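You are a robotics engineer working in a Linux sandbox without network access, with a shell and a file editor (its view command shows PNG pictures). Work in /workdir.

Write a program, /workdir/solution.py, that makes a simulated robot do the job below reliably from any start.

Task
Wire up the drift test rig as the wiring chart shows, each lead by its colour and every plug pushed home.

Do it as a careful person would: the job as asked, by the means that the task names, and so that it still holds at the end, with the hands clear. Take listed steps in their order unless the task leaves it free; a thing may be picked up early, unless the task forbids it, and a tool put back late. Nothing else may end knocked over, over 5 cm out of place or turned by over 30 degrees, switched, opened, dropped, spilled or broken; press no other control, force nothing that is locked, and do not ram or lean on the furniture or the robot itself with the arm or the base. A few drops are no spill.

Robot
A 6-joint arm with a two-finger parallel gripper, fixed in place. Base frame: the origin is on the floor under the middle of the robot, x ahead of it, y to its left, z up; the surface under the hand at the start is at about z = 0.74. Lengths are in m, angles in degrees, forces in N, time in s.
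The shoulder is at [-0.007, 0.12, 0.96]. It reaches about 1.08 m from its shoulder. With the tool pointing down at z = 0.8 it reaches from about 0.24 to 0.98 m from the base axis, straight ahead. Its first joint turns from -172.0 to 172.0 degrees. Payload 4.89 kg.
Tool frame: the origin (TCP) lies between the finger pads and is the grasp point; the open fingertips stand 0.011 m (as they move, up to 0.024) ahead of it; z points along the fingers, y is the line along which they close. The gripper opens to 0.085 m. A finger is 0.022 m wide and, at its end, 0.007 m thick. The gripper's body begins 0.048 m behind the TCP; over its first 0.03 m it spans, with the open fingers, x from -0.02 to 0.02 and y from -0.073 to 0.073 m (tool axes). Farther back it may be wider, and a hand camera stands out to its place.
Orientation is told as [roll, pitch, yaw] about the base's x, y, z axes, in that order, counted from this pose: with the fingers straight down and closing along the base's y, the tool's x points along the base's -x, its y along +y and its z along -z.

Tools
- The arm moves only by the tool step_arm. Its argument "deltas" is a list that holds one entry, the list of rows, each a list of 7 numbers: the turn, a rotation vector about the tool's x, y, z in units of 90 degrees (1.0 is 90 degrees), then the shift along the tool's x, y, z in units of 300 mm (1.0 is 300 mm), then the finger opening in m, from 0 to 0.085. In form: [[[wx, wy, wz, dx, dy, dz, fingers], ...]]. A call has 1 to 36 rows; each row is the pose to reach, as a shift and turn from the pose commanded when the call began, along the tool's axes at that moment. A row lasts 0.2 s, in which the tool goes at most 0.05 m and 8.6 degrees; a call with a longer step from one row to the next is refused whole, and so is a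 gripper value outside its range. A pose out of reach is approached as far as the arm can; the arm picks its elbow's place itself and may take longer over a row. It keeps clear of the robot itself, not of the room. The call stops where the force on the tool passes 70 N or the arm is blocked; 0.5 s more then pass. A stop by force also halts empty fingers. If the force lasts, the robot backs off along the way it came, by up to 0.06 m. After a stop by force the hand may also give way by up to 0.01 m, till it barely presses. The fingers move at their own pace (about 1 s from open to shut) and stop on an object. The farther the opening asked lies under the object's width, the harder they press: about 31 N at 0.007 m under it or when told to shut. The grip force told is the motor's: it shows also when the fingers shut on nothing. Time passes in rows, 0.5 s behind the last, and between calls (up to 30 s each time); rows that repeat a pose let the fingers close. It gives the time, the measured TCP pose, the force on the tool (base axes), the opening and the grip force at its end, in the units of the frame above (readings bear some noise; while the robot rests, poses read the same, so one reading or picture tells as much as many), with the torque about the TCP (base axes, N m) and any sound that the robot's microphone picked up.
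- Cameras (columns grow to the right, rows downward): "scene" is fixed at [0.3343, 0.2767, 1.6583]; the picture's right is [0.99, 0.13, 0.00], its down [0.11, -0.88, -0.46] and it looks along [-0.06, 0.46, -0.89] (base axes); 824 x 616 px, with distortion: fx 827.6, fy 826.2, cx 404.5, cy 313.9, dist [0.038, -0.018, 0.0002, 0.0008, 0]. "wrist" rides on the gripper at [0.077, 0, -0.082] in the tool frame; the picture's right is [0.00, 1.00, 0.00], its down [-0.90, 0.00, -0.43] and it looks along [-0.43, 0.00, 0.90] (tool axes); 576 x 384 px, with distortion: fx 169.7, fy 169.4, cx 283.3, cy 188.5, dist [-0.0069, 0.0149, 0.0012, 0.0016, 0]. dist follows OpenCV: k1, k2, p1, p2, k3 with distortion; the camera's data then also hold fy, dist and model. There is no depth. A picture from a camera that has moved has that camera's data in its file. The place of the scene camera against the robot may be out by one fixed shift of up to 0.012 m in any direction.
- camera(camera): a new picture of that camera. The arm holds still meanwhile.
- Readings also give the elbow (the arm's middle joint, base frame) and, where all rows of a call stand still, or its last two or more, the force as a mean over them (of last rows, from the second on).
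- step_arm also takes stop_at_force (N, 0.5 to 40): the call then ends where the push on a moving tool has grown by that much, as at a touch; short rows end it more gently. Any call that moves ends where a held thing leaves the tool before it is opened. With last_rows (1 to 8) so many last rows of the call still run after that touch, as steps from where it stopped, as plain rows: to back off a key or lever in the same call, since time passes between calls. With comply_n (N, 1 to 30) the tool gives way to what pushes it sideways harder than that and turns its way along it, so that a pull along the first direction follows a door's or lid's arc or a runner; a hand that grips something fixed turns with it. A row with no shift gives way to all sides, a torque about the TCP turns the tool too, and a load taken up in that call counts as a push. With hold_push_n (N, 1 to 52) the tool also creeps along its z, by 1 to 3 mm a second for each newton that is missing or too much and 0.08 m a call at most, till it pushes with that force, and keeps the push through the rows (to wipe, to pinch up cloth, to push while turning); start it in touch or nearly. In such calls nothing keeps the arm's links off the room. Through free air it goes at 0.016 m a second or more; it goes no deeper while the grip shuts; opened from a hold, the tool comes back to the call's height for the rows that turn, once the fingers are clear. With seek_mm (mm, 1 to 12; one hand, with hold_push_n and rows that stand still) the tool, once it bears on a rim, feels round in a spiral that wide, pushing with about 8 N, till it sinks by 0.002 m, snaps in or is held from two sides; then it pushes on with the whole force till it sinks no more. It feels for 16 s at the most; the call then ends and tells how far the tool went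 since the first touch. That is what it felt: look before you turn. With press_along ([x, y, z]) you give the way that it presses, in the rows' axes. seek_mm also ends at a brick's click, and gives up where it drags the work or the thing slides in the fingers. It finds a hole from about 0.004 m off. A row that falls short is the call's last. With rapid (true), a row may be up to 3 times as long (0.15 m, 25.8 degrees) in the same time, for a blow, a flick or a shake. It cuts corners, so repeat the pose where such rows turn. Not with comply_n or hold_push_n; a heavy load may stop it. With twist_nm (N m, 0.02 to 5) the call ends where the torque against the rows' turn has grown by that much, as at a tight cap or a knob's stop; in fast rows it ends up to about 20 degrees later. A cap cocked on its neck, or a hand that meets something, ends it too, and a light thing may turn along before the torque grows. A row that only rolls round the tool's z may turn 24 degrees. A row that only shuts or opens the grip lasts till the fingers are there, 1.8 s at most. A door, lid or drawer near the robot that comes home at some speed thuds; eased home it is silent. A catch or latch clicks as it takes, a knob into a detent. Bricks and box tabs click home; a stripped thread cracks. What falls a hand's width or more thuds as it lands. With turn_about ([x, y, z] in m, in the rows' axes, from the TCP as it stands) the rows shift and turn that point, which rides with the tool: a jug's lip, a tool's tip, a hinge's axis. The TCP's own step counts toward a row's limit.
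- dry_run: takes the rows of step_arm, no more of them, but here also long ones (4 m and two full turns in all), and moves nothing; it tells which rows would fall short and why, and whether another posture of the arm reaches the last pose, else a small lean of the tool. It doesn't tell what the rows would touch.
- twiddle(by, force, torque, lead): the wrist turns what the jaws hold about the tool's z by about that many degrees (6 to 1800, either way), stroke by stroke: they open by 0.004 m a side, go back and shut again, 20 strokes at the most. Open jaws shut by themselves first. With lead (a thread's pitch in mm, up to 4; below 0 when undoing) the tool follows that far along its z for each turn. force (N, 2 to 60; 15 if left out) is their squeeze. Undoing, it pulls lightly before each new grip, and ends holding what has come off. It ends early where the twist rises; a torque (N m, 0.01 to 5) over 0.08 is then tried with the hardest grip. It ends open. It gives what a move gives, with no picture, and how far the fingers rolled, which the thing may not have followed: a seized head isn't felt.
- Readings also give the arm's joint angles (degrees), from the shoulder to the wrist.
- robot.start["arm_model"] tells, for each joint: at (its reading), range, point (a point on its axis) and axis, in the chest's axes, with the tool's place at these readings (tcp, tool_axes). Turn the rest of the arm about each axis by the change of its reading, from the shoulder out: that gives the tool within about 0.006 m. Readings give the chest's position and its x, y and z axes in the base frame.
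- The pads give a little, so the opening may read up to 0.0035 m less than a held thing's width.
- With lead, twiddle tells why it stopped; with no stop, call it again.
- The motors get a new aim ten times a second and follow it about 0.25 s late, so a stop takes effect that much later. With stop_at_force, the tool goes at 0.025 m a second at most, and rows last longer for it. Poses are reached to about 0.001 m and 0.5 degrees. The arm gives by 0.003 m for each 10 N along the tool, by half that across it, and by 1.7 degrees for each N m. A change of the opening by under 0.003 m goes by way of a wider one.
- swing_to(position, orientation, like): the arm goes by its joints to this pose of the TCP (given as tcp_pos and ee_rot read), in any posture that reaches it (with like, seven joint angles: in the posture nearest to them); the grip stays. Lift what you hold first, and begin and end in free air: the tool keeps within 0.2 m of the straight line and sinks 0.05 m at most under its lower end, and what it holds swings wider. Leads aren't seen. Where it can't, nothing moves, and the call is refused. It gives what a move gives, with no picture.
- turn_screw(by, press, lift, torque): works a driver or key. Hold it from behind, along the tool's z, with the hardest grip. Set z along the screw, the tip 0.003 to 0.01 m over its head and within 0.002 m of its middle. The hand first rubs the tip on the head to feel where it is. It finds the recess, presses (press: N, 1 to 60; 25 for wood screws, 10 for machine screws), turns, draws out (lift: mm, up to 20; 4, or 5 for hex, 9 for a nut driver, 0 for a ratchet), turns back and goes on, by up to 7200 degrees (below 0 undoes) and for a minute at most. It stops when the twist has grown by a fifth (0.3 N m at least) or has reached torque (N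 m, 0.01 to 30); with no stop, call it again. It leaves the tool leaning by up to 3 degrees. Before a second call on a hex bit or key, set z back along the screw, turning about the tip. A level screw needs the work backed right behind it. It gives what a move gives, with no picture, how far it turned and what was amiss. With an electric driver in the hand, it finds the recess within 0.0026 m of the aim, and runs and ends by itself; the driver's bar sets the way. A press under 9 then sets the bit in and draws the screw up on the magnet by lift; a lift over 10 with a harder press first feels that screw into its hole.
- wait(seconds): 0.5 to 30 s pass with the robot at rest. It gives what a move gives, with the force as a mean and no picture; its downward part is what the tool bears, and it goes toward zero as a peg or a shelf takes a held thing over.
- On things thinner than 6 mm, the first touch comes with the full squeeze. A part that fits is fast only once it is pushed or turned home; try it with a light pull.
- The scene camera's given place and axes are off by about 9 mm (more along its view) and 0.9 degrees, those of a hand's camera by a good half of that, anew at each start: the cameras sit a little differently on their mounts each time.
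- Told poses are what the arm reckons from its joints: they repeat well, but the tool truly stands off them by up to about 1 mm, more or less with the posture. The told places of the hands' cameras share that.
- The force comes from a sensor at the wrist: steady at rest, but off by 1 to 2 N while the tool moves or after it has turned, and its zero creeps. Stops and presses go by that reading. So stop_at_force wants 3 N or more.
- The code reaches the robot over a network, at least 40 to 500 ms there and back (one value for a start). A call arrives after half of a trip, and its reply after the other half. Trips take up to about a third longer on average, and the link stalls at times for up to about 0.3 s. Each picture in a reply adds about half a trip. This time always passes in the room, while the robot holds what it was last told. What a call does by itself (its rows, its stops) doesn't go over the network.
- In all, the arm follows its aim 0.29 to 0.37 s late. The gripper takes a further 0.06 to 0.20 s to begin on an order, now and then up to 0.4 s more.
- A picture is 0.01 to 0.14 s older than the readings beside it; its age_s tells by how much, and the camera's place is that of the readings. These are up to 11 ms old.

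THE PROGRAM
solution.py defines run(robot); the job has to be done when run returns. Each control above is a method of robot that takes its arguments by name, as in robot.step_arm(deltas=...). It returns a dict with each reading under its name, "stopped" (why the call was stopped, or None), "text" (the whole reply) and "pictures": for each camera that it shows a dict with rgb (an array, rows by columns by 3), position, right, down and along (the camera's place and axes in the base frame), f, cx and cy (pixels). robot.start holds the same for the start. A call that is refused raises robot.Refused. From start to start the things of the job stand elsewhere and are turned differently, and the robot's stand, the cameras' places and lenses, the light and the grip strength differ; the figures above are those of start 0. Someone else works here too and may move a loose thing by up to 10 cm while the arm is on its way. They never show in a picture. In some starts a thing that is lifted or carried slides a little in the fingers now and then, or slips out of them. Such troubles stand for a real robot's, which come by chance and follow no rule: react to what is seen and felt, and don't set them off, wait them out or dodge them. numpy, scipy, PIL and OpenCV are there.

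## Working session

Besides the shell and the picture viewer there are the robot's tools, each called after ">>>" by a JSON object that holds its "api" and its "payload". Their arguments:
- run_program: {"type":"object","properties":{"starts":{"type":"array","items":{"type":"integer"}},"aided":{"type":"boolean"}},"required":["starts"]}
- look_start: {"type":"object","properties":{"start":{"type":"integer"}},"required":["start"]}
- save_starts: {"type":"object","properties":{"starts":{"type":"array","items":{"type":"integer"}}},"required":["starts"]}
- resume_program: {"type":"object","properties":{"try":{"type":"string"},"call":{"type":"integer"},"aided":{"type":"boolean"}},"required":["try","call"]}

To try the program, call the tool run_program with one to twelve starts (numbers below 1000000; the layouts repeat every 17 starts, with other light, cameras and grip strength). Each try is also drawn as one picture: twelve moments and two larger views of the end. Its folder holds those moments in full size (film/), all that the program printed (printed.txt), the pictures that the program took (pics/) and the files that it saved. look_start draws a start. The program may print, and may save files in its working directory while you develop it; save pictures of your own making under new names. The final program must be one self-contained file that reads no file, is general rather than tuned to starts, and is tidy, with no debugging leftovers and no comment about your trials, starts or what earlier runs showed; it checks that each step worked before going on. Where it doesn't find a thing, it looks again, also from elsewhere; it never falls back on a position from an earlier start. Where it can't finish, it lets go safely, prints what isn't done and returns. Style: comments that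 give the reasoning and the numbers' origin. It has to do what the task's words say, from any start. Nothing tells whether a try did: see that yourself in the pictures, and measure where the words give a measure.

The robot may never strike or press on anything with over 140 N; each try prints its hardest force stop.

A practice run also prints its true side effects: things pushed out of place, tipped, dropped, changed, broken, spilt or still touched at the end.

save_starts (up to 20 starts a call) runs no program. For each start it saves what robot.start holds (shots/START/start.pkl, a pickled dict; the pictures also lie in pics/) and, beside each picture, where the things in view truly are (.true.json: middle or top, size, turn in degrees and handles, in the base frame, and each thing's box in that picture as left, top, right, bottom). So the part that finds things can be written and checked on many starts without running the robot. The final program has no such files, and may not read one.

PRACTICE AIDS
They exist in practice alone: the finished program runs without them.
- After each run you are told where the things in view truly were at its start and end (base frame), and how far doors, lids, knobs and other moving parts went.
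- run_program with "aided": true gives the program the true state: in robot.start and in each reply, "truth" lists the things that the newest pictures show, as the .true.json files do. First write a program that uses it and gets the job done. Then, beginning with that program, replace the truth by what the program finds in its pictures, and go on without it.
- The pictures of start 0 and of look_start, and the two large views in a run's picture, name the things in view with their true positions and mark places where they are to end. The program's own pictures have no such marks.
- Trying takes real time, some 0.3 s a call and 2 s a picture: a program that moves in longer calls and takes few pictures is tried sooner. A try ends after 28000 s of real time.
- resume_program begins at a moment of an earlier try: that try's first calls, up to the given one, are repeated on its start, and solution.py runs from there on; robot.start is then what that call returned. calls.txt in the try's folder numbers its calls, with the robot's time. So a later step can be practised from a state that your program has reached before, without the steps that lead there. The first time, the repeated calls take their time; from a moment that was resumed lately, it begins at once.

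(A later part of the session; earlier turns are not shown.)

View /workdir/runs/027_start323/film.png

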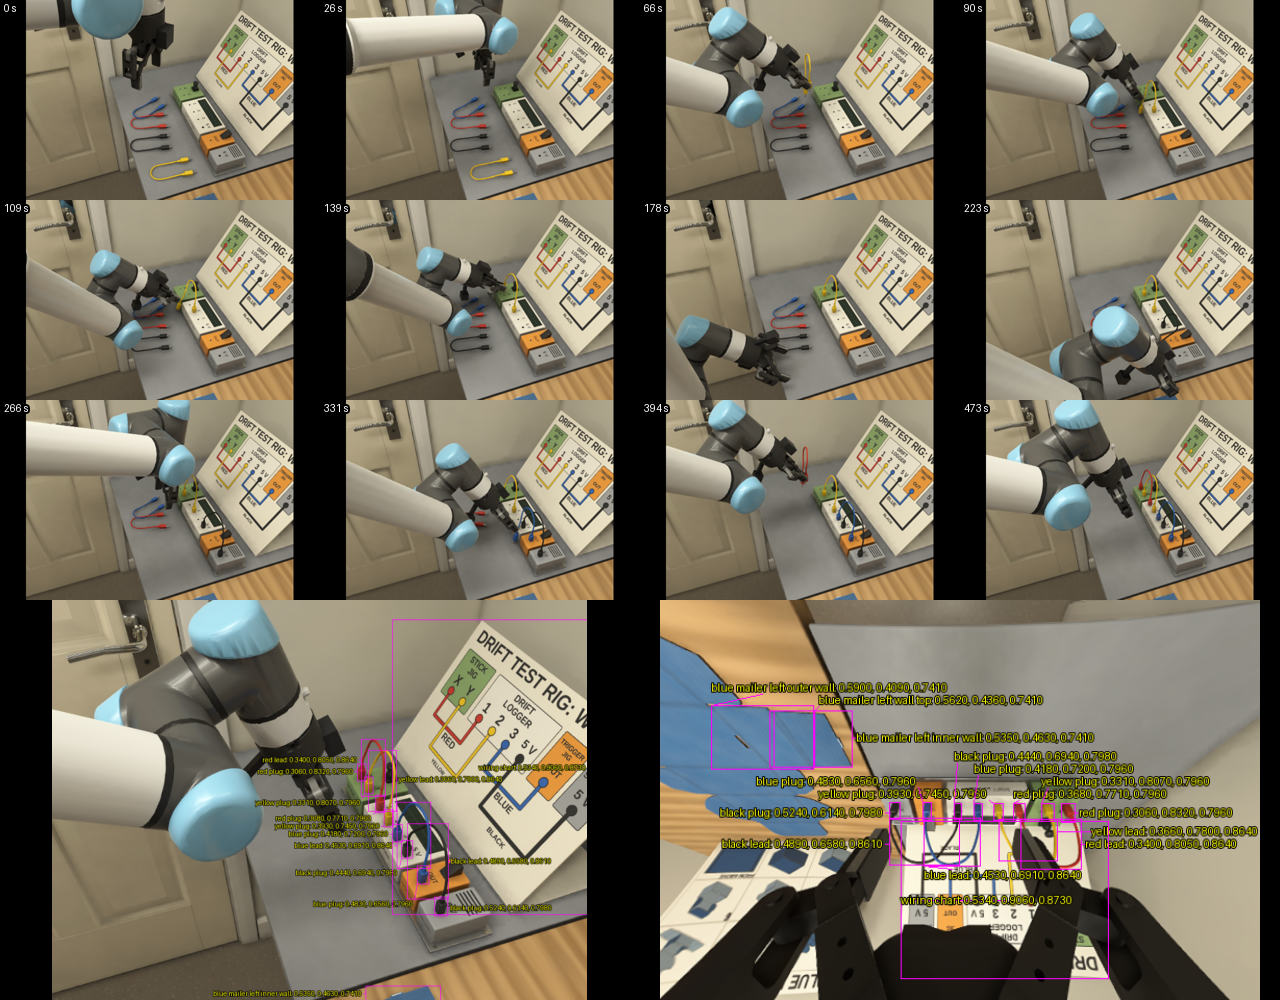

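>>> {"api": "run_program", "payload": {"starts": [307]}}

```text
start 307: the program ran to its end; ended at 534 s after 275 calls; force stops 0; side effects: none; picture: runs/028_start307/film.png
truly, at the start (base frame, m): red lead middle [0.411, 0.664, 0.743]; red plug middle [0.463, 0.718, 0.746], turned -62.0 degrees; red plug middle [0.485, 0.677, 0.746], turned -62.0 degrees; yellow lead middle [0.528, 0.517, 0.743]; yellow plug middle [0.564, 0.582, 0.746], turned -47.0 degrees; yellow plug middle [0.596, 0.548, 0.746], turned -47.0 degrees; blue lead middle [0.325, 0.753, 0.743]; blue plug middle [0.379, 0.805, 0.746], turned -64.0 degrees; blue plug middle [0.399, 0.763, 0.746], turned -64.0 degrees; black lead middle [0.47, 0.586, 0.743]; black plug middle [0.506, 0.65, 0.746], turned -48.0 degrees; black plug middle [0.537, 0.615, 0.746], turned -48.0 degrees; blue mailer left front ear middle [0.682, 0.337, 0.741], turned to -0.0 degrees (shut 90.0, open 0.0); blue mailer front wall middle [0.758, 0.26, 0.741], turned to 0.0 degrees (shut 90.0, open 0.0)
truly, at the end (base frame, m): red lead middle [0.482, 0.806, 0.864]; red plug middle [0.509, 0.771, 0.796], turned 135.0 degrees; red plug middle [0.448, 0.832, 0.796], turned 135.0 degrees; yellow lead middle [0.506, 0.778, 0.865]; yellow plug middle [0.534, 0.745, 0.796], turned 135.0 degrees; yellow plug middle [0.473, 0.807, 0.796], turned 135.0 degrees; blue lead middle [0.596, 0.692, 0.863]; blue plug middle [0.624, 0.656, 0.796], turned 135.0 degrees; blue plug middle [0.56, 0.72, 0.796], turned 135.0 degrees; black lead middle [0.629, 0.657, 0.862]; black plug middle [0.666, 0.614, 0.798], turned 135.0 degrees; black plug middle [0.585, 0.694, 0.798], turned 134.0 degrees; blue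 mailer left inner wall middle [0.677, 0.463, 0.741], turned to -0.0 degrees (shut 90.0, open 0.0); blue mailer left wall top middle [0.704, 0.436, 0.741], turned to -0.0 degrees (shut 90.0, open 0.0); blue mailer left outer wall middle [0.731, 0.409, 0.741], turned to -0.0 degrees (shut 90.0, open 0.0); wiring chart middle [0.676, 0.905, 0.873], turned -45.0 degrees
truly, parts that move: blue mailer left front ear turns from 90 (shut) to 0 (open) degrees: -0 at the start, -0 to -0 on the way, -0 at the end; blue mailer front wall turns from 90 (shut) to 0 (open) degrees: 0 at the start, 0 to 0 on the way, 0 at the end; blue mailer left inner wall turns from 90 (shut) to 0 (open) degrees: -0 at the start, -0 to -0 on the way, -0 at the end; blue mailer left wall top turns from 90 (shut) to 0 (open) degrees: -0 at the start, -0 to -0 on the way, -0 at the end; blue mailer left outer wall turns from 90 (shut) to 0 (open) degrees: -0 at the start, -0 to -0 on the way, -0 at the end; blue mailer left back ear turns from 90 (shut) to 0 (open) degrees: 0 at the start, 0 to 0 on the way, 0 at the end; door lever turns from 0 (shut) to 40 (open) degrees: -0 at the start, -0 to -0 on the way, -0 at the end
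chart: red joins stick jig X and logger 1
chart: yellow joins stick jig Y and logger 2
chart: blue joins logger 3 and trigger jig OUT
chart: black joins logger 5 V and power supply 5 V
the red plug is home in logger 1
the red plug is home in stick jig X
the blue plug is home in logger 3
the blue plug is home in trigger jig OUT
the yellow plug is home in stick jig Y
the yellow plug is home in logger 2
the black plug is home in power supply 5 V
the black plug is home in logger 5 V
done: all eight plugs are home, as the chart shows
```

View /workdir/runs/028_start307/film.png

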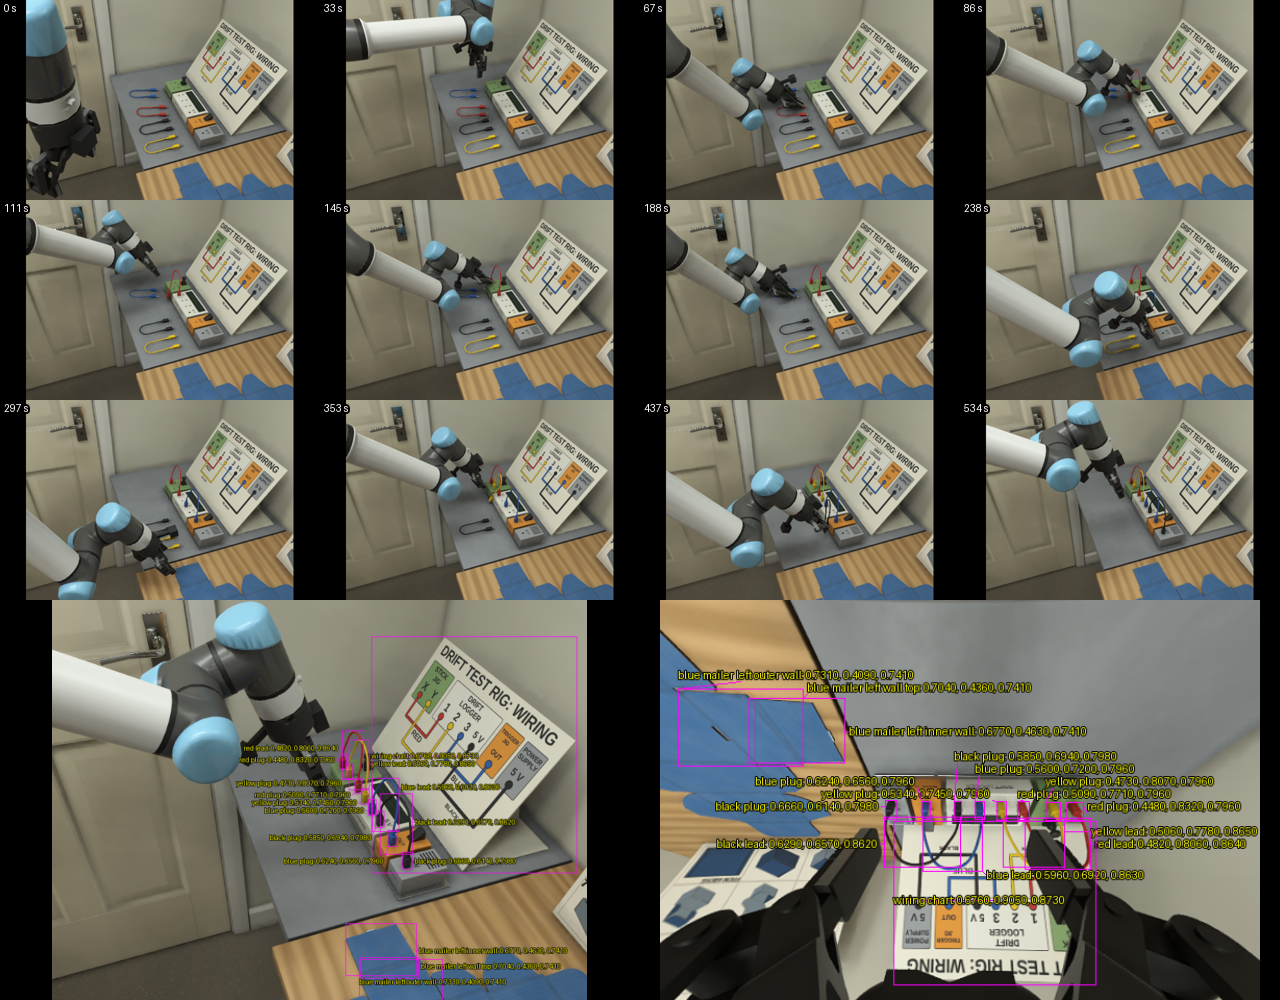

